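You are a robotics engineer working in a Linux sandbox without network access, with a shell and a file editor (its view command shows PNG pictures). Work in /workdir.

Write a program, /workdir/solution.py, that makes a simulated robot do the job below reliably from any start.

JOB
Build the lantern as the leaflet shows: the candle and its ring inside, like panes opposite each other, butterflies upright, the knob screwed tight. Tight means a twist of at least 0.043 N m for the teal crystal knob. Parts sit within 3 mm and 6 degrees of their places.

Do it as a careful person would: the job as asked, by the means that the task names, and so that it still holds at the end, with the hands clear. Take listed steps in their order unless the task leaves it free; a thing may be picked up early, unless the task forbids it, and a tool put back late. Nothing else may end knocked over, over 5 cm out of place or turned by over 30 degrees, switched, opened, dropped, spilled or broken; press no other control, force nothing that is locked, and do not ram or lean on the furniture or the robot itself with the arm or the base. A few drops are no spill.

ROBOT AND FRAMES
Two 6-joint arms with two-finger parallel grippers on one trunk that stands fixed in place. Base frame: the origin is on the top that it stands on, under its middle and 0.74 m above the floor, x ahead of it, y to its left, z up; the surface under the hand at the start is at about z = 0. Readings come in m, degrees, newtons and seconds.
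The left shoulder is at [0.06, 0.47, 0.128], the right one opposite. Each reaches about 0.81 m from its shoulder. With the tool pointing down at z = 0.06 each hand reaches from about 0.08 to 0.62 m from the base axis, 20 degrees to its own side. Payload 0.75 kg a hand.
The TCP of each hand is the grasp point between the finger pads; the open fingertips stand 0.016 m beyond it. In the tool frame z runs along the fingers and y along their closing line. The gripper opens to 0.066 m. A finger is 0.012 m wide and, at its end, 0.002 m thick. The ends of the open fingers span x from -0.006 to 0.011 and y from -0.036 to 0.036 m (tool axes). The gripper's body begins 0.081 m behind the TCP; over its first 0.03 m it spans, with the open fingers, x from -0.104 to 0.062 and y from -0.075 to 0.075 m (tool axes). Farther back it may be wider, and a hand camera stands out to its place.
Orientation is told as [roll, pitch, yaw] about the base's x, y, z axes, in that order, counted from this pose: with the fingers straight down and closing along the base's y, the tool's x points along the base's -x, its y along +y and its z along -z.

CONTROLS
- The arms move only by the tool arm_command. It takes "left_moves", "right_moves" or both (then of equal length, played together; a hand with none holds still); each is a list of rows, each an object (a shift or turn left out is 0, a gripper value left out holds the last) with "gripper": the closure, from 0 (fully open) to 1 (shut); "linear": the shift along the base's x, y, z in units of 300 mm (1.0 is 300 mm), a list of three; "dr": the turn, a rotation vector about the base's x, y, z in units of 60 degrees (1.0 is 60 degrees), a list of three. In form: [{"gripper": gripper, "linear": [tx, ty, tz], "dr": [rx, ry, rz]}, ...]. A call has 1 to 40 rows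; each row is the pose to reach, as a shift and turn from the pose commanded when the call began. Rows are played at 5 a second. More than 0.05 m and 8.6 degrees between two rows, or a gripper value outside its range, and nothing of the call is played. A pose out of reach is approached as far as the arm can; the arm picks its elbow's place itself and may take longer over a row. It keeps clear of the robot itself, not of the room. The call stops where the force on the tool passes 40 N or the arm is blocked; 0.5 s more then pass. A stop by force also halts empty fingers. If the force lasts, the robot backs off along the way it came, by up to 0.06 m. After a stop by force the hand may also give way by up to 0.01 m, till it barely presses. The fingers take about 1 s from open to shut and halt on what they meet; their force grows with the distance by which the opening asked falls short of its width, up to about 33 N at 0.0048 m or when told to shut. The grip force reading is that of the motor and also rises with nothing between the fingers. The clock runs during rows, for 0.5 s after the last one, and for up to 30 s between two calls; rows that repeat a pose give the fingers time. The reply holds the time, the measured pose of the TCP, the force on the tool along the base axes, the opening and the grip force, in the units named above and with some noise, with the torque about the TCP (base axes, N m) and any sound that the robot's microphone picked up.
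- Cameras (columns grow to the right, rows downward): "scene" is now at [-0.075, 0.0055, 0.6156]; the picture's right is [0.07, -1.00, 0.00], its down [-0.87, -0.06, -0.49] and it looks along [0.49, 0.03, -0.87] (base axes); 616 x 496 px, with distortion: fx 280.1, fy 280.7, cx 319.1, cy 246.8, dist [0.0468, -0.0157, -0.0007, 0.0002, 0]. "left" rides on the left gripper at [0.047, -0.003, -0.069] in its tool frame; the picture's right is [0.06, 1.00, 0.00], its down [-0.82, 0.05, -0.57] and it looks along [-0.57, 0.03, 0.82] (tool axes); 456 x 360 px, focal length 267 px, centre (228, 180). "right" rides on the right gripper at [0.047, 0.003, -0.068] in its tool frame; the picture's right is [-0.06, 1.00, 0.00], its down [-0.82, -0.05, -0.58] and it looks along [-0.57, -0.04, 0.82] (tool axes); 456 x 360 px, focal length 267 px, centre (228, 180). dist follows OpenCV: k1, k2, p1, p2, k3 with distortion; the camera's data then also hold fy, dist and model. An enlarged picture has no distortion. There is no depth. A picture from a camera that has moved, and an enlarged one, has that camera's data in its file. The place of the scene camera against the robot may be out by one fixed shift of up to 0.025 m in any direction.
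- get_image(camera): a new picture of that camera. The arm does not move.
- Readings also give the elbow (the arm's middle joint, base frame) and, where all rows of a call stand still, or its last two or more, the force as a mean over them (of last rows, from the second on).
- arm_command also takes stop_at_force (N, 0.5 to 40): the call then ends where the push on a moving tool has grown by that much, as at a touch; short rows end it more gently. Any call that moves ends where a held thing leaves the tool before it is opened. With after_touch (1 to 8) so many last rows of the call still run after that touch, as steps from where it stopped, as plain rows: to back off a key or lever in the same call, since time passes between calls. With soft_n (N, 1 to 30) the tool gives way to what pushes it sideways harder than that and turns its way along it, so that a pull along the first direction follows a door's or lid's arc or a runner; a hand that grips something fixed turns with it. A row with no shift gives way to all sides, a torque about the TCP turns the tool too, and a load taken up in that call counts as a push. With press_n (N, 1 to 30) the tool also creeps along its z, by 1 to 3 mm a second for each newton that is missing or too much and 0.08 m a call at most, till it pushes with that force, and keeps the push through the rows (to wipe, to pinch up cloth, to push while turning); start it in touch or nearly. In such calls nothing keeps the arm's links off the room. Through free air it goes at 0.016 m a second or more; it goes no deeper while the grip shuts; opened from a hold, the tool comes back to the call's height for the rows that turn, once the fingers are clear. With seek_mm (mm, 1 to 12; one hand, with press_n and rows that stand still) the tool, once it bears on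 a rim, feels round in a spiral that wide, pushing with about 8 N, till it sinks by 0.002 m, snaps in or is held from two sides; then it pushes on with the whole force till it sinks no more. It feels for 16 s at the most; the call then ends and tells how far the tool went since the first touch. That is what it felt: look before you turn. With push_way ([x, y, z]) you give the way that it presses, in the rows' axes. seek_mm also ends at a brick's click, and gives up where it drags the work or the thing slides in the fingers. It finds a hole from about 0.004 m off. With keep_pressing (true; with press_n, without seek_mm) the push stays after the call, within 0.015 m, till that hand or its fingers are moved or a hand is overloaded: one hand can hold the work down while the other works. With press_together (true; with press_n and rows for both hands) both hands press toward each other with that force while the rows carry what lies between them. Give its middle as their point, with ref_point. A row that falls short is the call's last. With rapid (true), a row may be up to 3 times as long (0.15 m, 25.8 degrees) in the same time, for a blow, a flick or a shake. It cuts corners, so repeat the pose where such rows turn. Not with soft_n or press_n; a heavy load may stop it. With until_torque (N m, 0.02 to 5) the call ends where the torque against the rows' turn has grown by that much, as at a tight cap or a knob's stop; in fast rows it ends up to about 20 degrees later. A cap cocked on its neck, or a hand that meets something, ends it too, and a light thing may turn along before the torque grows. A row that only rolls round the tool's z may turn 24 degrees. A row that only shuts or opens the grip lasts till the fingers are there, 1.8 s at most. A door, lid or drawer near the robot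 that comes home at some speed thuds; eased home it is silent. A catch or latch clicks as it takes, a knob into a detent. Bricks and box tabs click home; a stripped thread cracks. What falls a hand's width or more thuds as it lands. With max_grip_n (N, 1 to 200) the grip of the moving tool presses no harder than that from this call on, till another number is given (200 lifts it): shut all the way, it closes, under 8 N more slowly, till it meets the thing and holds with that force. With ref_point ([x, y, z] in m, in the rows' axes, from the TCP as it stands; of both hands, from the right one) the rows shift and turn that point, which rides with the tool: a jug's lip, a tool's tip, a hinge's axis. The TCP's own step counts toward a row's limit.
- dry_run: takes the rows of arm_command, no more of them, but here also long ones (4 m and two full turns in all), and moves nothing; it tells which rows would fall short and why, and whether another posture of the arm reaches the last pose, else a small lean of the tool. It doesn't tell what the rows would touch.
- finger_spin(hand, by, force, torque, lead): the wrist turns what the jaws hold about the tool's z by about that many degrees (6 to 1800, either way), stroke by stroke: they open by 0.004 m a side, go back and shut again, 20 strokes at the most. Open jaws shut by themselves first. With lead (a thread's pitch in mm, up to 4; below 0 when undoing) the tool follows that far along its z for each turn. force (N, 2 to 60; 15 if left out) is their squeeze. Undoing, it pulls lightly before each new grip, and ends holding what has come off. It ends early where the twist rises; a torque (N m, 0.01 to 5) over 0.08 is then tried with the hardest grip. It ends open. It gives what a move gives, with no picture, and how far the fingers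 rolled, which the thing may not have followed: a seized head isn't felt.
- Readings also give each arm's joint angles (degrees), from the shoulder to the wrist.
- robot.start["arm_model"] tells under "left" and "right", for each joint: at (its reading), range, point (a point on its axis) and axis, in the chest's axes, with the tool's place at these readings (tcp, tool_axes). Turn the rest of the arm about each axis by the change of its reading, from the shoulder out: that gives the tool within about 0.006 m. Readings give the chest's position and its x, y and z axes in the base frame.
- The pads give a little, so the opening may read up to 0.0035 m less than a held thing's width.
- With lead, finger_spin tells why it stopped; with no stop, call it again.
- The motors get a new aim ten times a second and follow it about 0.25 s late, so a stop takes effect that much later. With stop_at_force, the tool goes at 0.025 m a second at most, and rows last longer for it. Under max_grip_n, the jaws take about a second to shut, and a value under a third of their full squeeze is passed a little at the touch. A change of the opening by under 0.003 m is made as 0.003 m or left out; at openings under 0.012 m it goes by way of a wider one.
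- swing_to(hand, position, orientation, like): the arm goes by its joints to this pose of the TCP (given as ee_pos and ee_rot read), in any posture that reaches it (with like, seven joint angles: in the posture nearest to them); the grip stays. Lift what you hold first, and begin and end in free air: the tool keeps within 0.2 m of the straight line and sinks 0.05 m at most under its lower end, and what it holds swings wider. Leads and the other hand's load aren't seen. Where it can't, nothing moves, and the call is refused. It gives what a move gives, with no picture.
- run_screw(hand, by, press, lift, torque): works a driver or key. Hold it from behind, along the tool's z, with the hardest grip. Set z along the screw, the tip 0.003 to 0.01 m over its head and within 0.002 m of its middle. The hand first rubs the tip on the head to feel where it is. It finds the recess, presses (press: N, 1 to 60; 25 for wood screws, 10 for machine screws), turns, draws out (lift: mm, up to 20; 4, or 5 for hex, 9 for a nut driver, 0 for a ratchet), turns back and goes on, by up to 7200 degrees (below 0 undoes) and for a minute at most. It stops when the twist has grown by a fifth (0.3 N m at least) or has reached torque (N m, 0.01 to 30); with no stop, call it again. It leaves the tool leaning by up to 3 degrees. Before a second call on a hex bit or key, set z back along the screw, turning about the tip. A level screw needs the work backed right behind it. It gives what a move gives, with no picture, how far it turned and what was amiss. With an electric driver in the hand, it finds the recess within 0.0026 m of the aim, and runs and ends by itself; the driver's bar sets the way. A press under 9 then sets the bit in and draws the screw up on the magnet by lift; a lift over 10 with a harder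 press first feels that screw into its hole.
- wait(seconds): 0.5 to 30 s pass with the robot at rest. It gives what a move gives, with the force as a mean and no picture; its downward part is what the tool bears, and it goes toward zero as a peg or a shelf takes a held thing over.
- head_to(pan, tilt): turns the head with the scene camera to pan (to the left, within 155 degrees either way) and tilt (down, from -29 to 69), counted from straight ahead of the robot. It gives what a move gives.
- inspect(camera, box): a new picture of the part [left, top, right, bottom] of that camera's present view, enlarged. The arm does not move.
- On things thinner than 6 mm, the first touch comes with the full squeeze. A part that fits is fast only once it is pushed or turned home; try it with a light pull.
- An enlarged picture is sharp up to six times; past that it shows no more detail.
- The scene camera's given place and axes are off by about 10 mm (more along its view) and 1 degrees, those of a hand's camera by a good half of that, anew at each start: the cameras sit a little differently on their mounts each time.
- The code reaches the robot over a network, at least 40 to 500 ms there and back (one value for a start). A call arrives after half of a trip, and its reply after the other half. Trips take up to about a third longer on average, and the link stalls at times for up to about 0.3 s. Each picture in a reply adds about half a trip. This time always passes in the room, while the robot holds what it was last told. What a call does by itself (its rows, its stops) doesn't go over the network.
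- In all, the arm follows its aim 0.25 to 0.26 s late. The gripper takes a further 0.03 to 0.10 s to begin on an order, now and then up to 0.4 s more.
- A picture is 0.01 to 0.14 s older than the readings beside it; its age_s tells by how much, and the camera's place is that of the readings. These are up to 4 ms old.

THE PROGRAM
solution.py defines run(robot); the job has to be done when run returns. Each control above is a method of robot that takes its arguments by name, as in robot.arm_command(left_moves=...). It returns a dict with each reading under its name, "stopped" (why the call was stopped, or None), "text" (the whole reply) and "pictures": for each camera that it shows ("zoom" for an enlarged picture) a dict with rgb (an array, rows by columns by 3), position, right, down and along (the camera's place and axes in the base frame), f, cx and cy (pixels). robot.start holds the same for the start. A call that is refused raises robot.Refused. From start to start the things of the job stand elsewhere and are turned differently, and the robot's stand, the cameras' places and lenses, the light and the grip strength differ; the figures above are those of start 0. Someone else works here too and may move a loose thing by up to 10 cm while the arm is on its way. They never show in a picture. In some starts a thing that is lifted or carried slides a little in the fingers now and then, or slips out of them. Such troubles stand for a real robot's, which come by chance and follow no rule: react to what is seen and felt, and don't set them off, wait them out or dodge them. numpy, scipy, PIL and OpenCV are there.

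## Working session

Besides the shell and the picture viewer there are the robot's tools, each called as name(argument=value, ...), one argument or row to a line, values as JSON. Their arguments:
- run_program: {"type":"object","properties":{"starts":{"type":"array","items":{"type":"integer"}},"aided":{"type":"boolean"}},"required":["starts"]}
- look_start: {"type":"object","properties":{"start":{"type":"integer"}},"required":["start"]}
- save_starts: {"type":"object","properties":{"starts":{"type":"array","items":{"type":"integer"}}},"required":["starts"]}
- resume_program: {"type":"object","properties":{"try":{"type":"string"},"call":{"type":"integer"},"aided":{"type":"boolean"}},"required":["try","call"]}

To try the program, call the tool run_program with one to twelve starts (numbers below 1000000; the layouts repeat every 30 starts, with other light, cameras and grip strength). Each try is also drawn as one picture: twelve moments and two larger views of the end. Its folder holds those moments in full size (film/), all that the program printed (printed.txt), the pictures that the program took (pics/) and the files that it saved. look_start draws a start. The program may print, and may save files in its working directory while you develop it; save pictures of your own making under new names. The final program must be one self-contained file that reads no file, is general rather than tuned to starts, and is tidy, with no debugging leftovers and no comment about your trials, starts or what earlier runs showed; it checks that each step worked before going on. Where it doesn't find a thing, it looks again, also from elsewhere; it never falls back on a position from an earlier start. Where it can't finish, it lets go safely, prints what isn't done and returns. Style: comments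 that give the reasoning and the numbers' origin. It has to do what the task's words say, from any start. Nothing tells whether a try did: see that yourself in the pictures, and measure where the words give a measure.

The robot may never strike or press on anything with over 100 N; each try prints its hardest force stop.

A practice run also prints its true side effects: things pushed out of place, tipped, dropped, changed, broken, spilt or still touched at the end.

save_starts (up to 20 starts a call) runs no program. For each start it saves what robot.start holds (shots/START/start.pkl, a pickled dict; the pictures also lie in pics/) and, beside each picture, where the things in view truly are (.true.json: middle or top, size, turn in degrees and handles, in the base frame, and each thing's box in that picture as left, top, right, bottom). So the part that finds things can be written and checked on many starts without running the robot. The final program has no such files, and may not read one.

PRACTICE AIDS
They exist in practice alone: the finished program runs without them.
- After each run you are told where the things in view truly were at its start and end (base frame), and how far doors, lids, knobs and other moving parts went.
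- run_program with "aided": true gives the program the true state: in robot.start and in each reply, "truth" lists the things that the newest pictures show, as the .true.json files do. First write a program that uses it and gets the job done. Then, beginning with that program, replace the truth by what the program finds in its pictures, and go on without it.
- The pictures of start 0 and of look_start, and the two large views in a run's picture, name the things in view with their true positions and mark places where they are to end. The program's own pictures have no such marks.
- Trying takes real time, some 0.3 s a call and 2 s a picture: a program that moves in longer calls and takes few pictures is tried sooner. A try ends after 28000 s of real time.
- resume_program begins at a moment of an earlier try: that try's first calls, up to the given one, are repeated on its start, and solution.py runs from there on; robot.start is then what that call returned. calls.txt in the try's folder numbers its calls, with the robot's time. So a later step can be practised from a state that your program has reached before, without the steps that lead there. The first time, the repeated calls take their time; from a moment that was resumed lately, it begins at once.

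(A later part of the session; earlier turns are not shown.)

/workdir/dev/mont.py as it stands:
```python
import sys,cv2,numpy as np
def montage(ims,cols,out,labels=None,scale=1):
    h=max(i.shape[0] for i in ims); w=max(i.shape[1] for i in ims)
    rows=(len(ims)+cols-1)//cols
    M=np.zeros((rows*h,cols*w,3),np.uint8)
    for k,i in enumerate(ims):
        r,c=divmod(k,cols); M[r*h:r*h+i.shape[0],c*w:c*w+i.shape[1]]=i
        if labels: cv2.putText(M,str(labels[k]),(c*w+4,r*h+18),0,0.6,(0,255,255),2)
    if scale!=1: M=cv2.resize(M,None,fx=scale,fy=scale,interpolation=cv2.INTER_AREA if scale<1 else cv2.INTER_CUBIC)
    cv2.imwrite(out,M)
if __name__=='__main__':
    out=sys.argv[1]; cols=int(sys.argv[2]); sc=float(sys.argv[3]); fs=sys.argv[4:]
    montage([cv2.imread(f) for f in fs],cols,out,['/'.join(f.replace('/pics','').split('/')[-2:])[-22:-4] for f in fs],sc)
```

run_program(
  starts=[107,108,109,110,111,112,113,114,115,116,118,119],
  aided=true,
)

```text
start 107: the program ran to its end; ended at 1359 s after 631 calls; force stops 0; side effects: none; picture: runs/040_start107/film.png
truly, at the start (base frame, m): lantern base middle [0.293, -0.031, 0.021], turned 24.0 degrees; cream votive candle middle [0.115, 0.148, 0.045], turned -168.0 degrees; gold candle ring middle [0.119, -0.203, 0.014], turned 104.0 degrees; lantern post middle [0.201, 0.084, 0.082], turned -90.0 degrees; butterfly pane middle [0.199, -0.196, 0.066], turned -90.0 degrees; lantern post middle [0.249, 0.084, 0.082], turned -90.0 degrees; teal pane middle [0.295, -0.196, 0.066], turned -90.0 degrees; lantern post middle [0.297, 0.084, 0.082], turned -90.0 degrees; butterfly pane middle [0.247, -0.196, 0.066], turned -90.0 degrees; lantern post middle [0.345, 0.084, 0.082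], turned -90.0 degrees; teal pane middle [0.343, -0.196, 0.066], turned -90.0 degrees; lantern roof middle [0.25, 0.216, 0.033], turned -109.0 degrees; teal crystal knob middle [0.105, -0.293, 0.022], turned -151.0 degrees; leaflet middle [0.502, -0.045, 0.133], turned -90.0 degrees; post rack middle [0.273, 0.084, 0.019], turned -90.0 degrees; green project board middle [0.223, -0.041, 0.004], turned -90.0 degrees
truly, at the end (base frame, m): lantern base middle [0.267, -0.037, 0.021], turned 15.0 degrees; lantern post middle [0.236, -0.091, 0.079], turned -165.0 degrees; butterfly pane middle [0.255, 0.006, 0.08], turned -165.0 degrees; lantern post middle [0.213, -0.006, 0.079], turned -75.0 degrees; butterfly pane middle [0.278, -0.08, 0.08], turned -165.0 degrees; lantern post middle [0.298, 0.017, 0.079], turned -165.0 degrees; teal pane middle [0.224, -0.048, 0.08], turned -75.0 degrees; lantern roof middle [0.267, -0.037, 0.159], turned -75.0 degrees; teal crystal knob middle [0.267, -0.037, 0.191], turned -75.0 degrees; pane rack middle [0.272, -0.197, 0.02], turned -90.0 degrees; post rack middle [0.272, 0.085, 0.019], turned -90.0 degrees; green project board middle [0.223, -0.041, 0.004], turned -90.0 degrees; leaflet middle [0.502, -0.045, 0.133], turned -90.0 degrees
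The lantern is built and its knob is tight.

start 108: the program ran to its end; ended at 1582 s after 695 calls; force stops 0; side effects: none; picture: runs/040_start108/film.png
truly, at the start (base frame, m): lantern base middle [0.257, -0.05, 0.021], turned 179.0 degrees; cream votive candle middle [0.09, 0.029, 0.045], turned 95.0 degrees; gold candle ring middle [0.077, -0.14, 0.014], turned 58.0 degrees; lantern post middle [0.201, 0.09, 0.082], turned -90.0 degrees; butterfly pane middle [0.199, -0.19, 0.066], turned -90.0 degrees; lantern post middle [0.249, 0.09, 0.082], turned -90.0 degrees; teal pane middle [0.295, -0.19, 0.066], turned -90.0 degrees; lantern post middle [0.297, 0.09, 0.082], turned -90.0 degrees; butterfly pane middle [0.247, -0.19, 0.066], turned -90.0 degrees; lantern post middle [0.345, 0.09, 0.082], turned -90.0 degrees; teal pane middle [0.343, -0.19, 0.066], turned -90.0 degrees; lantern roof middle [0.226, 0.257, 0.033], turned -107.0 degrees; teal crystal knob middle [0.152, -0.307, 0.022], turned -18.0 degrees; post rack middle [0.273, 0.09, 0.019], turned -90.0 degrees; leaflet middle [0.497, -0.04, 0.133], turned -89.0 degrees; green project board middle [0.223, -0.035, 0.004], turned -90.0 degrees
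truly, at the end (base frame, m): lantern base middle [0.26, -0.046, 0.021], turned -166.0 degrees; lantern post middle [0.227, -0.099, 0.079], turned -76.0 degrees; butterfly pane middle [0.216, -0.057, 0.08], turned -76.0 degrees; lantern post middle [0.313, -0.078, 0.079], turned -166.0 degrees; teal pane middle [0.248, -0.003, 0.08], turned -165.0 degrees; lantern post middle [0.206, -0.014, 0.079], turned -165.0 degrees; lantern post middle [0.291, 0.008, 0.079], turned -166.0 degrees; teal pane middle [0.27, -0.089, 0.08], turned -166.0 degrees; lantern roof middle [0.259, -0.046, 0.159], turned -76.0 degrees; teal crystal knob middle [0.259, -0.046, 0.191], turned -75.0 degrees; pane rack middle [0.272, -0.191, 0.02], turned -89.0 degrees; post rack middle [0.272, 0.091, 0.019], turned -89.0 degrees; green project board middle [0.223, -0.035, 0.004], turned -90.0 degrees; leaflet middle [0.497, -0.04, 0.133], turned -89.0 degrees
The lantern is built and its knob is tight.

start 109: the program ran to its end; ended at 1142 s after 541 calls; force stops 0; side effects: none; picture: runs/040_start109/film.png
truly, at the start (base frame, m): lantern base middle [0.237, -0.015, 0.021], turned 94.0 degrees; cream votive candle middle [0.115, 0.16, 0.045], turned -105.0 degrees; gold candle ring middle [0.096, 0.004, 0.014], turned -177.0 degrees; lantern post middle [0.201, 0.09, 0.082], turned -90.0 degrees; butterfly pane middle [0.199, -0.19, 0.066], turned -90.0 degrees; lantern post middle [0.249, 0.09, 0.082], turned -90.0 degrees; teal pane middle [0.295, -0.19, 0.066], turned -90.0 degrees; lantern post middle [0.297, 0.09, 0.082], turned -90.0 degrees; butterfly pane middle [0.247, -0.19, 0.066], turned -90.0 degrees; lantern post middle [0.345, 0.09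, 0.082], turned -90.0 degrees; teal pane middle [0.343, -0.19, 0.066], turned -90.0 degrees; lantern roof middle [0.282, 0.249, 0.033], turned 82.0 degrees; teal crystal knob middle [0.278, -0.29, 0.022], turned 4.0 degrees; leaflet middle [0.49, -0.035, 0.133], turned -90.0 degrees; post rack middle [0.273, 0.09, 0.019], turned -90.0 degrees; pane rack middle [0.273, -0.19, 0.02], turned -90.0 degrees
truly, at the end (base frame, m): lantern base middle [0.268, -0.042, 0.021], turned 105.0 degrees; lantern post middle [0.238, -0.096, 0.079], turned -74.0 degrees; butterfly pane middle [0.226, -0.055, 0.08], turned -75.0 degrees; lantern post middle [0.323, -0.074, 0.079], turned -165.0 degrees; teal pane middle [0.257, 0.001, 0.08], turned -165.0 degrees; lantern post middle [0.214, -0.011, 0.079], turned -163.0 degrees; lantern post middle [0.299, 0.012, 0.079], turned -165.0 degrees; teal pane middle [0.28, -0.085, 0.08], turned -165.0 degrees; lantern roof middle [0.269, -0.043, 0.159], turned 15.0 degrees; teal crystal knob middle [0.186, -0.267, 0.021], turned -13.0 degrees; pane rack middle [0.273, -0.19, 0.02], turned -90.0 degrees; post rack middle [0.273, 0.09, 0.019], turned -90.0 degrees; green project board middle [0.223, -0.035, 0.004], turned -90.0 degrees; leaflet middle [0.49, -0.035, 0.133], turned -90.0 degrees
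Trying again, as the knob is not where it should be.
Trying again, as no arm can bring the knob to its place.
Trying again, as no arm can bring the knob to its place.
Trying again, as no arm can bring the knob to its place.
Trying again, as no arm can bring the knob to its place.
Trying again, as no arm can bring the knob to its place.
Trying again, as no arm can bring the knob to its place.
Trying again, as no arm can bring the knob to its place.
Giving up, as no arm can bring the knob to its place. Not fitted: knob. The knob is not tight.

start 110: the program ran to its end; ended at 1440 s after 675 calls; force stops 0; side effects: none; picture: runs/040_start110/film.png
truly, at the start (base frame, m): lantern base middle [0.315, -0.01, 0.021], turned 176.0 degrees; cream votive candle middle [0.1, 0.171, 0.045], turned 41.0 degrees; gold candle ring middle [0.108, -0.12, 0.014], turned -25.0 degrees; lantern post middle [0.201, 0.09, 0.082], turned -90.0 degrees; butterfly pane middle [0.199, -0.19, 0.066], turned -90.0 degrees; lantern post middle [0.249, 0.09, 0.082], turned -90.0 degrees; teal pane middle [0.295, -0.19, 0.066], turned -90.0 degrees; lantern post middle [0.297, 0.09, 0.082], turned -90.0 degrees; butterfly pane middle [0.247, -0.19, 0.066], turned -90.0 degrees; lantern post middle [0.345, 0.09, 0.082], turned -90.0 degrees; teal pane middle [0.343, -0.19, 0.066], turned -90.0 degrees; lantern roof middle [0.295, 0.232, 0.033], turned -169.0 degrees; teal crystal knob middle [0.218, -0.336, 0.022], turned 147.0 degrees; leaflet middle [0.496, -0.024, 0.133], turned -89.0 degrees; post rack middle [0.273, 0.09, 0.019], turned -90.0 degrees; pane rack middle [0.273, -0.19, 0.02], turned -90.0 degrees
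truly, at the end (base frame, m): lantern base middle [0.266, -0.044, 0.021], turned -165.0 degrees; lantern post middle [0.212, -0.013, 0.079], turned -75.0 degrees; teal pane middle [0.254, -0.002, 0.08], turned -165.0 degrees; lantern post middle [0.234, -0.098, 0.079], turned -75.0 degrees; butterfly pane middle [0.223, -0.056, 0.08], turned -75.0 degrees; lantern post middle [0.298, 0.009, 0.079], turned -166.0 degrees; teal pane middle [0.278, -0.087, 0.08], turned -165.0 degrees; lantern roof middle [0.266, -0.044, 0.159], turned 105.0 degrees; teal crystal knob middle [0.266, -0.044, 0.191], turned -74.0 degrees; pane rack middle [0.272, -0.191, 0.02], turned -90.0 degrees; post rack middle [0.271, 0.092, 0.019], turned -90.0 degrees; green project board middle [0.223, -0.035, 0.004], turned -90.0 degrees; leaflet middle [0.496, -0.024, 0.133], turned -89.0 degrees
Trying again, as the candle is not where it should be.
The lantern is built and its knob is tight.

start 111: the program ran to its end; ended at 1529 s after 655 calls; force stops 0; side effects: none; picture: runs/040_start111/film.png
truly, at the start (base frame, m): lantern base middle [0.233, -0.017, 0.021], turned -80.0 degrees; cream votive candle middle [0.102, 0.154, 0.045], turned -122.0 degrees; gold candle ring middle [0.074, -0.193, 0.014], turned 146.0 degrees; lantern post middle [0.201, 0.09, 0.082], turned -90.0 degrees; butterfly pane middle [0.199, -0.19, 0.066], turned -90.0 degrees; lantern post middle [0.249, 0.09, 0.082], turned -90.0 degrees; teal pane middle [0.295, -0.19, 0.066], turned -90.0 degrees; lantern post middle [0.297, 0.09, 0.082], turned -90.0 degrees; butterfly pane middle [0.247, -0.19, 0.066], turned -90.0 degrees; lantern post middle [0.345, 0.09, 0.082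], turned -90.0 degrees; teal pane middle [0.343, -0.19, 0.066], turned -90.0 degrees; lantern roof middle [0.328, 0.265, 0.033], turned 28.0 degrees; teal crystal knob middle [0.28, -0.33, 0.022], turned 30.0 degrees; post rack middle [0.273, 0.09, 0.019], turned -90.0 degrees; leaflet middle [0.49, -0.035, 0.133], turned -90.0 degrees; green project board middle [0.223, -0.035, 0.004], turned -90.0 degrees
truly, at the end (base frame, m): lantern base middle [0.267, -0.042, 0.021], turned -75.0 degrees; lantern post middle [0.213, -0.01, 0.079], turned -75.0 degrees; butterfly pane middle [0.225, -0.053, 0.08], turned -76.0 degrees; teal pane middle [0.255, 0.001, 0.08], turned -166.0 degrees; lantern post middle [0.235, -0.096, 0.079], turned -76.0 degrees; lantern post middle [0.298, 0.012, 0.079], turned -166.0 degrees; teal pane middle [0.277, -0.085, 0.08], turned -166.0 degrees; lantern roof middle [0.267, -0.042, 0.159], turned -75.0 degrees; teal crystal knob middle [0.267, -0.042, 0.191], turned -75.0 degrees; pane rack middle [0.273, -0.19, 0.02], turned -90.0 degrees; post rack middle [0.272, 0.09, 0.019], turned -90.0 degrees; green project board middle [0.223, -0.035, 0.004], turned -90.0 degrees; leaflet middle [0.49, -0.035, 0.133], turned -90.0 degrees
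The lantern is built and its knob is tight.

start 112: the program ran to its end; ended at 1302 s after 647 calls; force stops 0; side effects: none; picture: runs/040_start112/film.png
truly, at the start (base frame, m): lantern base middle [0.323, -0.035, 0.021], turned -90.0 degrees; gold candle ring middle [0.217, 0.022, 0.014], turned 137.0 degrees; lantern post middle [0.301, 0.09, 0.082], turned -90.0 degrees; butterfly pane middle [0.299, -0.19, 0.066], turned -90.0 degrees; lantern post middle [0.349, 0.09, 0.082], turned -90.0 degrees; teal pane middle [0.395, -0.19, 0.066], turned -90.0 degrees; lantern post middle [0.397, 0.09, 0.082], turned -90.0 degrees; butterfly pane middle [0.347, -0.19, 0.066], turned -90.0 degrees; lantern post middle [0.445, 0.09, 0.082], turned -90.0 degrees; teal pane middle [0.443, -0.19, 0.066], turned -90.0 degrees; lantern roof middle [0.42, 0.203, 0.033], turned -90.0 degrees; teal crystal knob middle [0.306, -0.286, 0.022], turned -107.0 degrees; post rack middle [0.373, 0.09, 0.019], turned -90.0 degrees; pane rack middle [0.373, -0.19, 0.02], turned -90.0 degrees; green project board middle [0.323, -0.035, 0.004], turned -90.0 degrees; leaflet middle [0.601, -0.054, 0.133], turned -90.0 degrees
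truly, at the end (base frame, m): lantern base middle [0.265, -0.044, 0.021], turned -75.0 degrees; lantern post middle [0.318, -0.075, 0.079], turned -77.0 degrees; butterfly pane middle [0.308, -0.033, 0.08], turned -75.0 degrees; lantern post middle [0.296, 0.01, 0.079], turned -166.0 degrees; teal pane middle [0.253, -0.001, 0.08], turned -166.0 degrees; lantern post middle [0.211, -0.012, 0.079], turned -165.0 degrees; lantern post middle [0.233, -0.097, 0.079], turned -76.0 degrees; teal pane middle [0.275, -0.086, 0.08], turned -166.0 degrees; lantern roof middle [0.264, -0.044, 0.159], turned -75.0 degrees; teal crystal knob middle [0.264, -0.044, 0.191], turned -166.0 degrees; pane rack middle [0.373, -0.19, 0.02], turned -90.0 degrees; post rack middle [0.373, 0.09, 0.019], turned -90.0 degrees; green project board middle [0.323, -0.035, 0.004], turned -90.0 degrees
The lantern is built and its knob is tight.

start 113: the program ran to its end; ended at 1463 s after 726 calls; force stops 0; side effects: none; picture: runs/040_start113/film.png
truly, at the start (base frame, m): lantern base middle [0.28, -0.015, 0.021], turned 176.0 degrees; cream votive candle middle [0.104, 0.199, 0.045], turned 120.0 degrees; gold candle ring middle [0.147, -0.074, 0.014], turned 34.0 degrees; lantern post middle [0.198, 0.087, 0.082], turned -90.0 degrees; butterfly pane middle [0.197, -0.193, 0.066], turned -90.0 degrees; lantern post middle [0.246, 0.087, 0.082], turned -90.0 degrees; teal pane middle [0.293, -0.193, 0.066], turned -90.0 degrees; lantern post middle [0.294, 0.087, 0.082], turned -90.0 degrees; butterfly pane middle [0.245, -0.193, 0.066], turned -90.0 degrees; lantern post middle [0.342, 0.087, 0.082], turned -90.0 degrees; teal pane middle [0.341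, -0.193, 0.066], turned -90.0 degrees; lantern roof middle [0.295, 0.255, 0.033], turned -137.0 degrees; teal crystal knob middle [0.282, -0.296, 0.022], turned -156.0 degrees; post rack middle [0.27, 0.087, 0.019], turned -90.0 degrees; pane rack middle [0.271, -0.193, 0.02], turned -90.0 degrees; leaflet middle [0.497, -0.058, 0.133], turned -90.0 degrees
truly, at the end (base frame, m): lantern base middle [0.265, -0.038, 0.021], turned -166.0 degrees; lantern post middle [0.212, -0.006, 0.079], turned -75.0 degrees; butterfly pane middle [0.223, -0.049, 0.08], turned -75.0 degrees; lantern post middle [0.319, -0.069, 0.079], turned -166.0 degrees; teal pane middle [0.253, 0.005, 0.08], turned -166.0 degrees; lantern post middle [0.233, -0.091, 0.079], turned -76.0 degrees; lantern post middle [0.297, 0.016, 0.079], turned -166.0 degrees; teal pane middle [0.276, -0.081, 0.08], turned -166.0 degrees; lantern roof middle [0.265, -0.037, 0.159], turned 104.0 degrees; teal crystal knob middle [0.265, -0.037, 0.191], turned -166.0 degrees; pane rack middle [0.269, -0.193, 0.02], turned -90.0 degrees; post rack middle [0.27, 0.088, 0.019], turned -90.0 degrees; leaflet middle [0.497, -0.058, 0.133], turned -90.0 degrees; green project board middle [0.221, -0.038, 0.004], turned -90.0 degrees
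The lantern is built and its knob is tight.

start 114: the program ran to its end; ended at 1402 s after 647 calls; force stops 0; side effects: none; picture: runs/040_start114/film.png
truly, at the start (base frame, m): lantern base middle [0.264, -0.048, 0.021], turned 178.0 degrees; cream votive candle middle [0.175, 0.176, 0.045], turned -74.0 degrees; gold candle ring middle [0.101, -0.209, 0.014], turned -89.0 degrees; lantern post middle [0.201, 0.09, 0.082], turned -90.0 degrees; butterfly pane middle [0.199, -0.19, 0.066], turned -90.0 degrees; lantern post middle [0.249, 0.09, 0.082], turned -90.0 degrees; teal pane middle [0.295, -0.19, 0.066], turned -90.0 degrees; lantern post middle [0.297, 0.09, 0.082], turned -90.0 degrees; butterfly pane middle [0.247, -0.19, 0.066], turned -90.0 degrees; lantern post middle [0.345, 0.09, 0.082], turned -90.0 degrees; teal pane middle [0.343, -0.19, 0.066], turned -90.0 degrees; lantern roof middle [0.326, 0.293, 0.032], turned -133.0 degrees; teal crystal knob middle [0.267, -0.352, 0.022], turned 85.0 degrees; post rack middle [0.273, 0.09, 0.019], turned -90.0 degrees; leaflet middle [0.49, -0.035, 0.133], turned -90.0 degrees; green project board middle [0.223, -0.035, 0.004], turned -90.0 degrees
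truly, at the end (base frame, m): lantern base middle [0.268, -0.041, 0.021], turned -165.0 degrees; lantern post middle [0.214, -0.01, 0.079], turned -74.0 degrees; butterfly pane middle [0.225, -0.053, 0.08], turned -75.0 degrees; lantern post middle [0.322, -0.073, 0.079], turned -166.0 degrees; lantern post middle [0.236, -0.095, 0.079], turned -76.0 degrees; lantern post middle [0.299, 0.013, 0.079], turned -165.0 degrees; teal pane middle [0.279, -0.084, 0.08], turned -165.0 degrees; lantern roof middle [0.268, -0.041, 0.159], turned 105.0 degrees; teal crystal knob middle [0.268, -0.041, 0.191], turned -75.0 degrees; pane rack middle [0.272, -0.191, 0.02], turned -90.0 degrees; post rack middle [0.273, 0.091, 0.019], turned -90.0 degrees; green project board middle [0.223, -0.035, 0.004], turned -90.0 degrees; leaflet middle [0.49, -0.035, 0.133], turned -90.0 degrees
The lantern is built and its knob is tight.

start 115: the program ran to its end; ended at 1284 s after 648 calls; force stops 0; side effects: none; picture: runs/040_start115/film.png
truly, at the start (base frame, m): lantern base middle [0.245, -0.03, 0.021], turned -153.0 degrees; cream votive candle middle [0.157, 0.229, 0.045], turned 108.0 degrees; gold candle ring middle [0.089, -0.233, 0.014], turned -177.0 degrees; lantern post middle [0.201, 0.09, 0.082], turned -90.0 degrees; butterfly pane middle [0.199, -0.19, 0.066], turned -90.0 degrees; lantern post middle [0.249, 0.09, 0.082], turned -90.0 degrees; teal pane middle [0.295, -0.19, 0.066], turned -90.0 degrees; lantern post middle [0.297, 0.09, 0.082], turned -90.0 degrees; butterfly pane middle [0.247, -0.19, 0.066], turned -90.0 degrees; lantern post middle [0.345, 0.09, 0.082], turned -90.0 degrees; teal pane middle [0.343, -0.19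, 0.066], turned -90.0 degrees; lantern roof middle [0.329, 0.266, 0.033], turned 75.0 degrees; post rack middle [0.273, 0.09, 0.019], turned -90.0 degrees; leaflet middle [0.49, -0.035, 0.133], turned -90.0 degrees; pane rack middle [0.273, -0.19, 0.02], turned -90.0 degrees; green project board middle [0.223, -0.035, 0.004], turned -90.0 degrees
truly, at the end (base frame, m): lantern base middle [0.267, -0.044, 0.021], turned -79.0 degrees; lantern post middle [0.215, -0.008, 0.079], turned -80.0 degrees; butterfly pane middle [0.223, -0.052, 0.08], turned -79.0 degrees; teal pane middle [0.258, 0.0, 0.08], turned -170.0 degrees; lantern post middle [0.232, -0.095, 0.079], turned -79.0 degrees; lantern post middle [0.302, 0.008, 0.079], turned -170.0 degrees; teal pane middle [0.274, -0.087, 0.08], turned -170.0 degrees; lantern roof middle [0.266, -0.044, 0.159], turned 101.0 degrees; teal crystal knob middle [0.266, -0.044, 0.191], turned -79.0 degrees; pane rack middle [0.273, -0.19, 0.02], turned -90.0 degrees; post rack middle [0.272, 0.091, 0.019], turned -90.0 degrees; green project board middle [0.223, -0.035, 0.004], turned -90.0 degrees; leaflet middle [0.49, -0.035, 0.133], turned -90.0 degrees
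The lantern is built and its knob is tight.

start 116: the program ran to its end; ended at 1424 s after 694 calls; force stops 0; side effects: none; picture: runs/040_start116/film.png
truly, at the start (base frame, m): lantern base middle [0.251, -0.022, 0.021], turned 70.0 degrees; cream votive candle middle [0.118, 0.08, 0.045], turned -90.0 degrees; gold candle ring middle [0.114, -0.233, 0.014], turned -26.0 degrees; lantern post middle [0.201, 0.09, 0.082], turned -90.0 degrees; butterfly pane middle [0.199, -0.19, 0.066], turned -90.0 degrees; lantern post middle [0.249, 0.09, 0.082], turned -90.0 degrees; teal pane middle [0.295, -0.19, 0.066], turned -90.0 degrees; lantern post middle [0.297, 0.09, 0.082], turned -90.0 degrees; butterfly pane middle [0.247, -0.19, 0.066], turned -90.0 degrees; lantern post middle [0.345, 0.09, 0.082], turned -90.0 degrees; teal pane middle [0.343, -0.19, 0.066], turned -90.0 degrees; lantern roof middle [0.2, 0.23, 0.033], turned 98.0 degrees; teal crystal knob middle [0.264, -0.367, 0.015], turned -123.0 degrees; leaflet middle [0.49, -0.035, 0.133], turned -90.0 degrees; post rack middle [0.273, 0.09, 0.019], turned -90.0 degrees; pane rack middle [0.273, -0.19, 0.02], turned -90.0 degrees
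truly, at the end (base frame, m): lantern base middle [0.266, -0.038, 0.021], turned 105.0 degrees; lantern post middle [0.234, -0.092, 0.079], turned -76.0 degrees; lantern post middle [0.212, -0.007, 0.079], turned -165.0 degrees; teal pane middle [0.254, 0.005, 0.08], turned -165.0 degrees; lantern post middle [0.297, 0.016, 0.079], turned -165.0 degrees; butterfly pane middle [0.223, -0.049, 0.08], turned -75.0 degrees; lantern post middle [0.319, -0.07, 0.079], turned -76.0 degrees; teal pane middle [0.276, -0.081, 0.08], turned -165.0 degrees; lantern roof middle [0.265, -0.038, 0.159], turned 15.0 degrees; teal crystal knob middle [0.265, -0.038, 0.191], turned -28.0 degrees; pane rack middle [0.273, -0.189, 0.02], turned -90.0 degrees; post rack middle [0.272, 0.087, 0.019], turned -89.0 degrees; green project board middle [0.223, -0.035, 0.004], turned -90.0 degrees; leaflet middle [0.49, -0.035, 0.133], turned -90.0 degrees
The lantern is built and its knob is tight.

start 118: the program ran to its end; ended at 1490 s after 673 calls; force stops 0; side effects: none; picture: runs/040_start118/film.png
truly, at the start (base frame, m): lantern base middle [0.325, -0.075, 0.021], turned 8.0 degrees; cream votive candle middle [0.204, 0.156, 0.045], turned -93.0 degrees; gold candle ring middle [0.206, -0.177, 0.014], turned -167.0 degrees; lantern post middle [0.299, 0.069, 0.082], turned -90.0 degrees; butterfly pane middle [0.295, -0.211, 0.066], turned -90.0 degrees; lantern post middle [0.347, 0.069, 0.082], turned -90.0 degrees; teal pane middle [0.391, -0.212, 0.066], turned -90.0 degrees; lantern post middle [0.395, 0.068, 0.082], turned -90.0 degrees; butterfly pane middle [0.343, -0.211, 0.066], turned -90.0 degrees; lantern post middle [0.443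, 0.068, 0.082], turned -90.0 degrees; teal pane middle [0.439, -0.212, 0.066], turned -90.0 degrees; lantern roof middle [0.326, 0.201, 0.033], turned -7.0 degrees; teal crystal knob middle [0.345, -0.35, 0.022], turned 161.0 degrees; post rack middle [0.371, 0.068, 0.019], turned -90.0 degrees; green project board middle [0.32, -0.056, 0.004], turned -90.0 degrees; pane rack middle [0.369, -0.212, 0.02], turned -90.0 degrees
truly, at the end (base frame, m): lantern base middle [0.27, -0.056, 0.021], turned 14.0 degrees; cream votive candle middle [0.269, -0.056, 0.064], turned -150.0 degrees; lantern post middle [0.323, -0.088, 0.079], turned -77.0 degrees; lantern post middle [0.302, -0.003, 0.079], turned -167.0 degrees; teal pane middle [0.258, -0.013, 0.08], turned -167.0 degrees; lantern post middle [0.216, -0.024, 0.079], turned -167.0 degrees; butterfly pane middle [0.227, -0.067, 0.08], turned -77.0 degrees; lantern post middle [0.237, -0.109, 0.079], turned -76.0 degrees; teal pane middle [0.28, -0.099, 0.08], turned -167.0 degrees; lantern roof middle [0.269, -0.057, 0.159], turned 14.0 degrees; teal crystal knob middle [0.269, -0.057, 0.191], turned -77.0 degrees; pane rack middle [0.364, -0.213, 0.02], turned -91.0 degrees; post rack middle [0.37, 0.07, 0.019], turned -90.0 degrees; green project board middle [0.32, -0.056, 0.004], turned -90.0 degrees
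The lantern is built and its knob is tight.

start 119: the program ran to its end; ended at 1324 s after 679 calls; force stops 0; side effects: none; picture: runs/040_start119/film.png
truly, at the start (base frame, m): lantern base middle [0.33, -0.065, 0.021], turned 176.0 degrees; cream votive candle middle [0.129, 0.082, 0.037], turned -79.0 degrees; gold candle ring middle [0.205, -0.164, 0.014], turned 169.0 degrees; lantern post middle [0.301, 0.09, 0.082], turned -90.0 degrees; butterfly pane middle [0.299, -0.19, 0.066], turned -90.0 degrees; lantern post middle [0.349, 0.09, 0.082], turned -90.0 degrees; teal pane middle [0.395, -0.19, 0.066], turned -90.0 degrees; lantern post middle [0.397, 0.09, 0.082], turned -90.0 degrees; butterfly pane middle [0.347, -0.19, 0.066], turned -90.0 degrees; lantern post middle [0.445, 0.09, 0.082], turned -90.0 degrees; teal pane middle [0.443, -0.19, 0.066], turned -90.0 degrees; lantern roof middle [0.326, 0.22, 0.033], turned 141.0 degrees; teal crystal knob middle [0.312, -0.281, 0.022], turned -70.0 degrees; pane rack middle [0.373, -0.19, 0.02], turned -90.0 degrees; post rack middle [0.373, 0.09, 0.019], turned -90.0 degrees; green project board middle [0.323, -0.035, 0.004], turned -90.0 degrees
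truly, at the end (base frame, m): lantern base middle [0.266, -0.046, 0.021], turned -82.0 degrees; lantern post middle [0.315, -0.084, 0.079], turned -172.0 degrees; lantern post middle [0.303, 0.003, 0.079], turned -172.0 degrees; lantern post middle [0.216, -0.009, 0.079], turned -173.0 degrees; butterfly pane middle [0.222, -0.052, 0.08], turned -82.0 degrees; lantern post middle [0.228, -0.096, 0.079], turned -173.0 degrees; teal pane middle [0.271, -0.09, 0.08], turned -173.0 degrees; lantern roof middle [0.265, -0.046, 0.159], turned -172.0 degrees; teal crystal knob middle [0.265, -0.046, 0.191], turned -82.0 degrees; pane rack middle [0.373, -0.19, 0.02], turned -90.0 degrees; post rack middle [0.371, 0.093, 0.019], turned -91.0 degrees; green project board middle [0.323, -0.035, 0.004], turned -90.0 degrees
The lantern is built and its knob is tight.
```

```bash
cd /workdir; cat dev/t_plan.py; cat dev/vt.py; dev/L 040_start109 520 600 | head -30
```

```text
exec(open('/workdir/dev/vt.py').read())
import json
def world(i):
    T={}
    for f in glob.glob(f'/workdir/shots/{i}/pics/*.true.json'):
        for t in json.load(open(f))['things']:
            if t['name'] in TRUE: T[TRUE[t['name']]]=t
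    b=Builder(FakeRobot(i)); b.surveyed=True
    c=np.array(T['post rack']['centre'])-(.05,.125,0) if 'post rack' in T else np.array(T['pane rack']['centre'])-(.05,-.155,0) if 'pane rack' in T else T['board']['centre']
    b.lay_out(shift(c[0],c[1])); b.place(b.board,b.board.pose)
    for k,p in enumerate(b.panes): p.shape=(BUTTERFLY,PANE)[k//2]
    for t in (b.base,b.candle,b.ring,b.roof,b.knob):
        if t.name not in T: return None
        d=T[t.name]; b.place(t,shift(*d['centre'])@turn(Z,d['yaw']*DEG)@turn(Y,-d['tilt']*DEG*(d['tilt']>10))@shift(z=-t.shape.height/2))
    return b
if __name__=='__main__':
  for i in map(int,sys.argv[1:]):
    b=world(i); t0=time.time()
    if b is None: print(i,'incomplete'); continue
    o=[]
    def note(p): o.append('%s:%s%d/%.1f'%(p.thing.name[:2],p.arm.side[0],p.tilt,p.cost)); p.thing.pose=p.target
    for part in (b.candle,b.ring,b.roof,b.knob):
        if gap(BASE.at(WORKPLACE), part.shape.at(part.pose)) < 0:
            p=b.relay(part,WORKPLACE@dict(SEATS)[part.shape]); o.append('ASIDE%s'%(p and (p.target[:2,3]*1e3).round())); p and note(p)
    T=next(b.free_places(b.base,WORKPLACE[:3,3],turn(Z,15*DEG),22*MM)); p=b.plans(b.base,b.base.pose,T)[0]; note(p)
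    o.append(str((T[:2,3]*1e3).round())); others = b.solids(but=[b.board, b.base])
    o.append('[%d %d]'%(min(gap(BASE.at(pose), others) for pose in straight(p.source, p.target, 10 * MM))*1e3,apart(p.source,p.target)[1]/DEG))
    for sh,seat in SEATS:
        parts=[x for x in b.things if x.shape is sh and x.on is not b.base]; T=b.base.pose@seat
        for k in range(2):
            ps=[p for x in parts for p in b.plans(x,x.pose,T)]
            if ps:
                p=min(ps,key=lambda p:p.cost); note(p); p.thing.on=b.base
                if p.cost<.8 and sh in (POST,PANE,BUTTERFLY): o.pop()
                break
            p=b.relay(parts[0],T)
            if p is None: o.append(sh.name+':NONE'); parts[0].pose=T; parts[0].on=b.base; break
            o.append('RELAY%d'%(p.target[2,2]>.5)); note(p)
    print(i,*o,'%.0fs'%(time.time()-t0),flush=True)
# helpers for looking at fits
import sys,glob,pickle,time
sys.path.insert(0,'/workdir/dev')
from mont import montage
exec(''.join(open(f).read() for f in sorted(glob.glob('/workdir/src/[a-y]_*.py'))))
np.set_printoptions(precision=2,suppress=True,linewidth=170)
def load(n): return pickle.load(open(glob.glob('/workdir/runs/%03d_*'%n)[0]+'/state.pkl','rb'))
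def fe(a,b):
    e=difference(a,b); return '%5.1f %5.1f %5.1f |%5.1f %5.1f %5.1f'%(*(e[:3]/MM),*(e[3:]/DEG))
def draw(v,items,crop=True,n=450,hid=True):
    P=[]
    for sh,T,col in items:
        p,_=sh.edges(T,v.eye)
        if hid and v.free is not None: p=p[v.sees(p)]
        P.append((v.project(p)[0],col))
    a=np.vstack([p for p,_ in P]); a=a[((a>0)&(a<v.size)).all(1)]
    if crop and len(a): c=(a.min(0)+a.max(0))/2; w=(a.max(0)-a.min(0)).max()*0.58+4
    else: c=v.size/2; w=v.size[0]/2
    s=n/2/w; M=np.array([[s,0,n/2-s*c[0]],[0,s,n/2-s*c[1]]])
    im=cv2.warpAffine(np.ascontiguousarray(v.rgb[...,::-1]),M,(n,n),flags=cv2.INTER_CUBIC)
    for p,col in P:
        for u in np.clip(p@M[:,:2].T+M[:,2],-99,2000): cv2.circle(im,(int(u[0]*16),int(u[1]*16)),16,col,-1,cv2.LINE_AA,4)
    return im
RED=(0,0,255);GRN=(0,255,0);BLU=(255,80,0)
def loadr(name):
    d=glob.glob('/workdir/runs/'+name)[0]; st=pickle.load(open(d+'/state.pkl','rb'))
    for f in sorted(glob.glob(d+'/views*.pkl')): st['views']+=pickle.load(open(f,'rb'))
    return st
SHAPES={s.name:s for s in globals().values() if isinstance(s,Shape)}
TRUE={'lantern base':'base','cream votive candle':'candle','gold candle ring':'ring','lantern post':'post','butterfly pane':'pane','teal pane':'pane','lantern roof':'roof','teal crystal knob':'knob','post rack':'post rack','pane rack':'pane rack','green project board':'board'}
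class FakeRobot:
    def __init__(s,i=0): s.start=pickle.load(open('/workdir/shots/%d/start.pkl'%i,'rb'))
_FB=Bench(FakeRobot())
def setarms(b,d,err=True):
    for k,a in enumerate(b.arms):
        if err: a.errors=d['err'][k]
        a.mount=d['mount'][k]; T=a.forward(d['q'][k]); a.commanded=T
        a.readings[a.side+'_ee_pos']=T[:3,3]; a.readings[a.side+'_ee_rot']=Rotation.from_matrix((T@pointing(0,0))[:3,:3]).as_euler('xyz',degrees=True); a.readings[a.side+'_opening']=d['open'][k]
def mkview(d,b=None,err=True):
    b=b or _FB; setarms(b,d,err)
    a=b.arms[d['side']=='right']; C=a.read_pose()@a.mount
    v=View(dict(rgb=cv2.imdecode(d['png'],1),f=d['f'],cx=d['cx'],cy=d['cy'],position=C[:3,3],right=C[:3,0],down=C[:3,1],along=C[:3,2]),a,[s for a in b.arms for s in a.solids()]); v.d=d
    if err: v.camera=d['T']
    return v
def setcall(b,st,n):
    for c in st['calls'][:n]: b.arms[0].readings.update(c[3])
def truths(st):
    T={}
    for d in st['views']:
        for t in d['truth'] or []: T[t['name'],tuple(t['centre'])]=t
    return list(T.values())
def mkbench(d,cls=None):
    b=(cls or globals().get('Builder',Finder))(FakeRobot()); b.surveyed=True
    for t,r in zip(b.things,d['things']):
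        t.shape,t.pose=SHAPES[r[1]],r[2]
        if len(r)>3: t.on=None if r[3] is None else b.things[r[3]]; t.lost=r[4]
    for k,a in enumerate(b.arms):
        a.errors=d['err'][k]; a.mount=d['mount'][k]; T=a.forward(d['q'][k]); a.commanded=T
        a.readings[a.side+'_ee_pos']=T[:3,3]; a.readings[a.side+'_ee_rot']=Rotation.from_matrix((T@pointing(0,0))[:3,:3]).as_euler('xyz',degrees=True); a.readings[a.side+'_opening']=d['open'][k]
        if d['load'][k]: a.load=b.things[d['load'][k][0]]; a.in_hand=d['load'][k][1]
    return b
_mkb=mkbench
def mkbench(d,cls=None):
    b=_mkb(d,cls)
    if len(d['things'])<len(b.things) and b.board.pose is not None:
        for rack,y,parts in zip(b.racks,(125,-155),(b.posts,b.panes)):
            rack.pose,rack.on,rack.lost=b.board.pose@shift(.05,y*MM,.008),b.board,False
            for p in parts:
                if p.on is b.board: p.on=rack
    return b
520 lower -1 0.6 -1.7 0.7 | -0.3 0.1 0.1
521 register v99 0.70 0.6 -1.8 1.3 | -0.1 0.1 0.1 az -97
521 gauge 0.77 -0.4 -1.2 -0.8 | 0.4 0.3 0.1 TRUE(0.6 1.2 -0.4) t0
521 seen_off [-0.1 2.9 0.4]
521 enter roof True
526 register v100 0.80 1.1 -0.1 0.3 | 0.2 0 0 az -78
526 stands_at roof True 0.80 0.1 0.1 0 | 0.1 0 0.1
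526 == knob right cost 0.78 tilt -66 from (291.8 -287.5 21.3) to (265.3 -41.2 179.5) q [ 44 4 111 76 53 75]
529 eye_up TROUBLE v101 0.19
529 PRINT Trying again, as the knob is not where it should be. @ persist/advance/fetch/pick/pick/reach_for/eye_up/eye_up
540 confirm knob (183.5 -264.4 21.2) t78.3 TRUE(2.5 -2.6 -0.2) t79 v106
540 PRINT Trying again, as no arm can bring the knob to its place. @ persist/advance/fetch/lay_anew
540 PRINT Trying again, as no arm can bring the knob to its place. @ persist/advance/fetch/lay_anew
540 PRINT Trying again, as no arm can bring the knob to its place. @ persist/advance/fetch/lay_anew
540 PRINT Trying again, as no arm can bring the knob to its place. @ persist/advance/fetch/lay_anew
540 PRINT Trying again, as no arm can bring the knob to its place. @ persist/advance/fetch/lay_anew
540 PRINT Trying again, as no arm can bring the knob to its place. @ persist/advance/fetch/lay_anew
540 PRINT Trying again, as no arm can bring the knob to its place. @ persist/advance/fetch/lay_anew
540 PRINT Giving up, as no arm can bring the knob to its place. Not fitted: knob. The knob is not tight. @ run/build/persis
541 done
```

View /workdir/runs/040_start109/film.png

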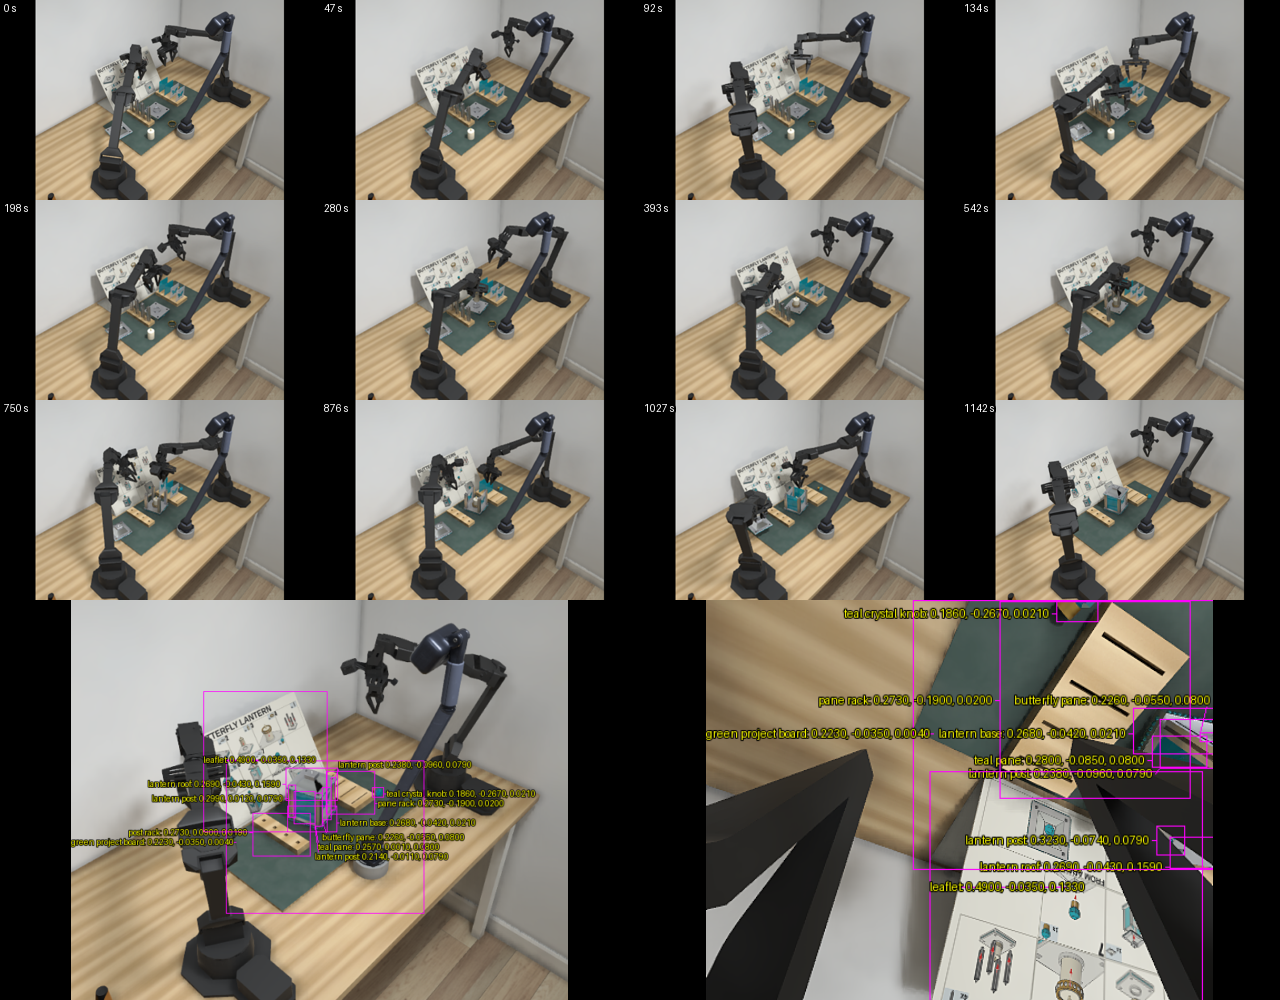

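```bash
cd /workdir && for f in runs/03[1-9]*/log.txt runs/040*/log.txt; do n=$(grep -c "not where it should be" $f); if [ $n -gt 0 ]; then echo $f; grep -B3 -A3 "not where it should be" $f | grep -E "==|confirm" | cut -c1-125 | head -3; fi; done; echo; grep -h "left the tool" runs/03[1-9]*/log.txt runs/040*/log.txt | grep PRINT | grep -v injected | wc -l; ls -d runs/03[1-9]* runs/040* | wc -l
```

```text
runs/031_start0/log.txt
 514   919 1353 == knob right cost 0.60 tilt 55 from (348.9 -329.3 21.4) to (286.2 -39.0 180.3) q [ 80   8  98 -58  58  89]
 527   948 1379 confirm knob (355.7 -275.4 21.5) t90.0 TRUE(5.3 0.4 0.5) t90 v113 8.7s
 527   948 1389 == knob right cost 0.92 tilt -105 from (372.6 -277.6 21.5) to (232.0 -292.0 21.5) q [ 38  -5 138  20  48  68]
runs/031_start1/log.txt
runs/031_start10/log.txt
 512  1045 1416 == knob right cost 0.43 tilt 45 from (320.4 -305.6 21.4) to (280.8 -39.0 180.6) q [ 49   7  95  42  55 -72]
 526  1080 1444 confirm knob (293.7 -280.4 20.9) t79.4 TRUE(5.3 1.4 0.1) t79 v122 7.9s
 526  1080 1444 == knob right cost 0.30 tilt 35 from (282.8 -267.7 17.8) to (280.8 -39.0 180.6) q [64  2 97 -4 43  8]
runs/031_start12/log.txt
 171   396  499 == candle right cost 0.66 tilt -45 from (108.8 18.4 26.9) to (280.5 -31.8 27.4) q [ 78  24  99 -52  57 -71]
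 192   452  543 confirm candle (134.4 -7.4 27.3) t89.9 TRUE(2.6 0.4 -0.3) t90 v53 19.5s
 192   452  544 == candle right cost 1.18 tilt -45 from (108.8 18.6 27.3) to (280.5 -31.8 27.4) q [ 78  24  99 -52  57 -71]
runs/031_start7/log.txt
 157   366  454 == ring right cost 0.07 tilt 12 from (135.9 -162.5 7.8) to (280.8 -38.7 33.7) q [ 62  23  92   0  52 -17]
runs/034_start1/log.txt
 157   355  412 == ring right cost 0.08 tilt 17 from (108.1 -106.5 8.0) to (264.8 -40.5 33.5) q [ 63  18 101   1  44 -12]
 175   402  445 confirm ring (125.9 -198.0 13.7) t0.0 TRUE(-6.9 -1.0 0.3) t0 v50 9.1s
 175   402  446 == ring right cost 0.09 tilt 0 from (125.9 -198.0 7.7) to (264.8 -40.5 33.5) q [64 28 83 -1 69 36]
runs/034_start16/log.txt
 128   330  425 == candle left cost 0.22 tilt 24 from (217.1 115.9 8.2) to (266.6 -41.6 27.6) q [-68  28  84  -1  42  13]
 143   369  455 confirm candle (296.9 155.6 44.9) t0.0 TRUE(3.1 -0.6 0.1) t0 v46 9.5s
 143   369  456 == candle left cost 0.21 tilt 17 from (296.9 155.5 8.4) to (266.6 -41.6 27.6) q [-70  31  76   7  53  -8]
runs/034_start8/log.txt
 381   880 1021 == candle left cost 0.47 tilt -17 from (90.6 50.8 0.0) to (266.2 -39.4 28.0) q [-72  34  71  15  62 135]
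 395   916 1047 confirm candle (60.0 114.4 36.5) t0.0 TRUE(0.0 -2.4 0.5) t0 v82 7.6s
 395   916 1048 == candle left cost 0.21 tilt 24 from (60.0 114.4 -0.0) to (266.2 -39.4 28.0) q [-67  28  84  -2  44  13]
runs/038_start1/log.txt
 110   249  264 == candle left cost 0.18 tilt 24 from (100.1 101.4 8.1) to (265.4 -42.5 27.4) q [-67  27  85  -1  44  -5]
 124   280  287 confirm candle (133.1 186.5 44.7) t0.2 TRUE(-4.1 -1.5 0.3) t0 v44 7.3s
 124   280  287 == candle left cost 0.19 tilt 17 from (133.1 186.6 8.2) to (265.4 -42.5 27.4) q [-67  31  77  -2  55  -4]
runs/038_start21/log.txt
 260   481  546 == post left cost 0.06 tilt 17 from (342.0 92.3 17.0) to (297.0 14.0 14.4) q [-60  21  83  -5  56  18]
 274   516  573 confirm post rack (269.5 91.8 18.9) t0.2 TRUE(3.5 -1.8 0.1) t0 v65 13.1s
 274   516  573 == post left cost 0.06 tilt 17 from (293.5 91.9 16.9) to (297.0 14.0 14.4) q [-60  21  83  -5  56  18]
runs/039_start104/log.txt
 485   937  963 == roof left cost 0.14 tilt 24 from (253.0 234.0 8.6) to (266.9 -41.0 134.4) q [-67  22  72  -3  59  10]
 497   959  980 confirm roof (175.4 212.2 33.9) t0.2 TRUE(5.6 -1.2 -0.9) t0 v101 6.8s
 497   959  980 == roof left cost 0.15 tilt 17 from (175.4 212.3 8.9) to (266.9 -41.0 134.4) q [-67  27  62  -1  71   9]
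runs/040_start109/log.txt
 526  1077 1049 == knob right cost 0.78 tilt -66 from (291.8 -287.5 21.3) to (265.3 -41.2 179.5) q [ 44   4 111  76  53  75]
 540  1107 1067 confirm knob (183.5 -264.4 21.2) t78.3 TRUE(2.5 -2.6 -0.2) t79 v106 5.7s
runs/040_start110/log.txt
 107   247  259 == candle left cost 0.19 tilt 24 from (94.4 172.3 8.1) to (262.9 -40.6 27.5) q [-69  27  85   3  40 -18]
 125   292  285 confirm candle (182.3 174.0 44.6) t0.0 TRUE(5.7 -2.0 0.4) t0 v44 9.9s
 125   292  286 == candle left cost 0.19 tilt 17 from (182.3 174.0 8.1) to (262.9 -40.6 27.5) q [-67  30  77  -4  51   2]

11
76
```

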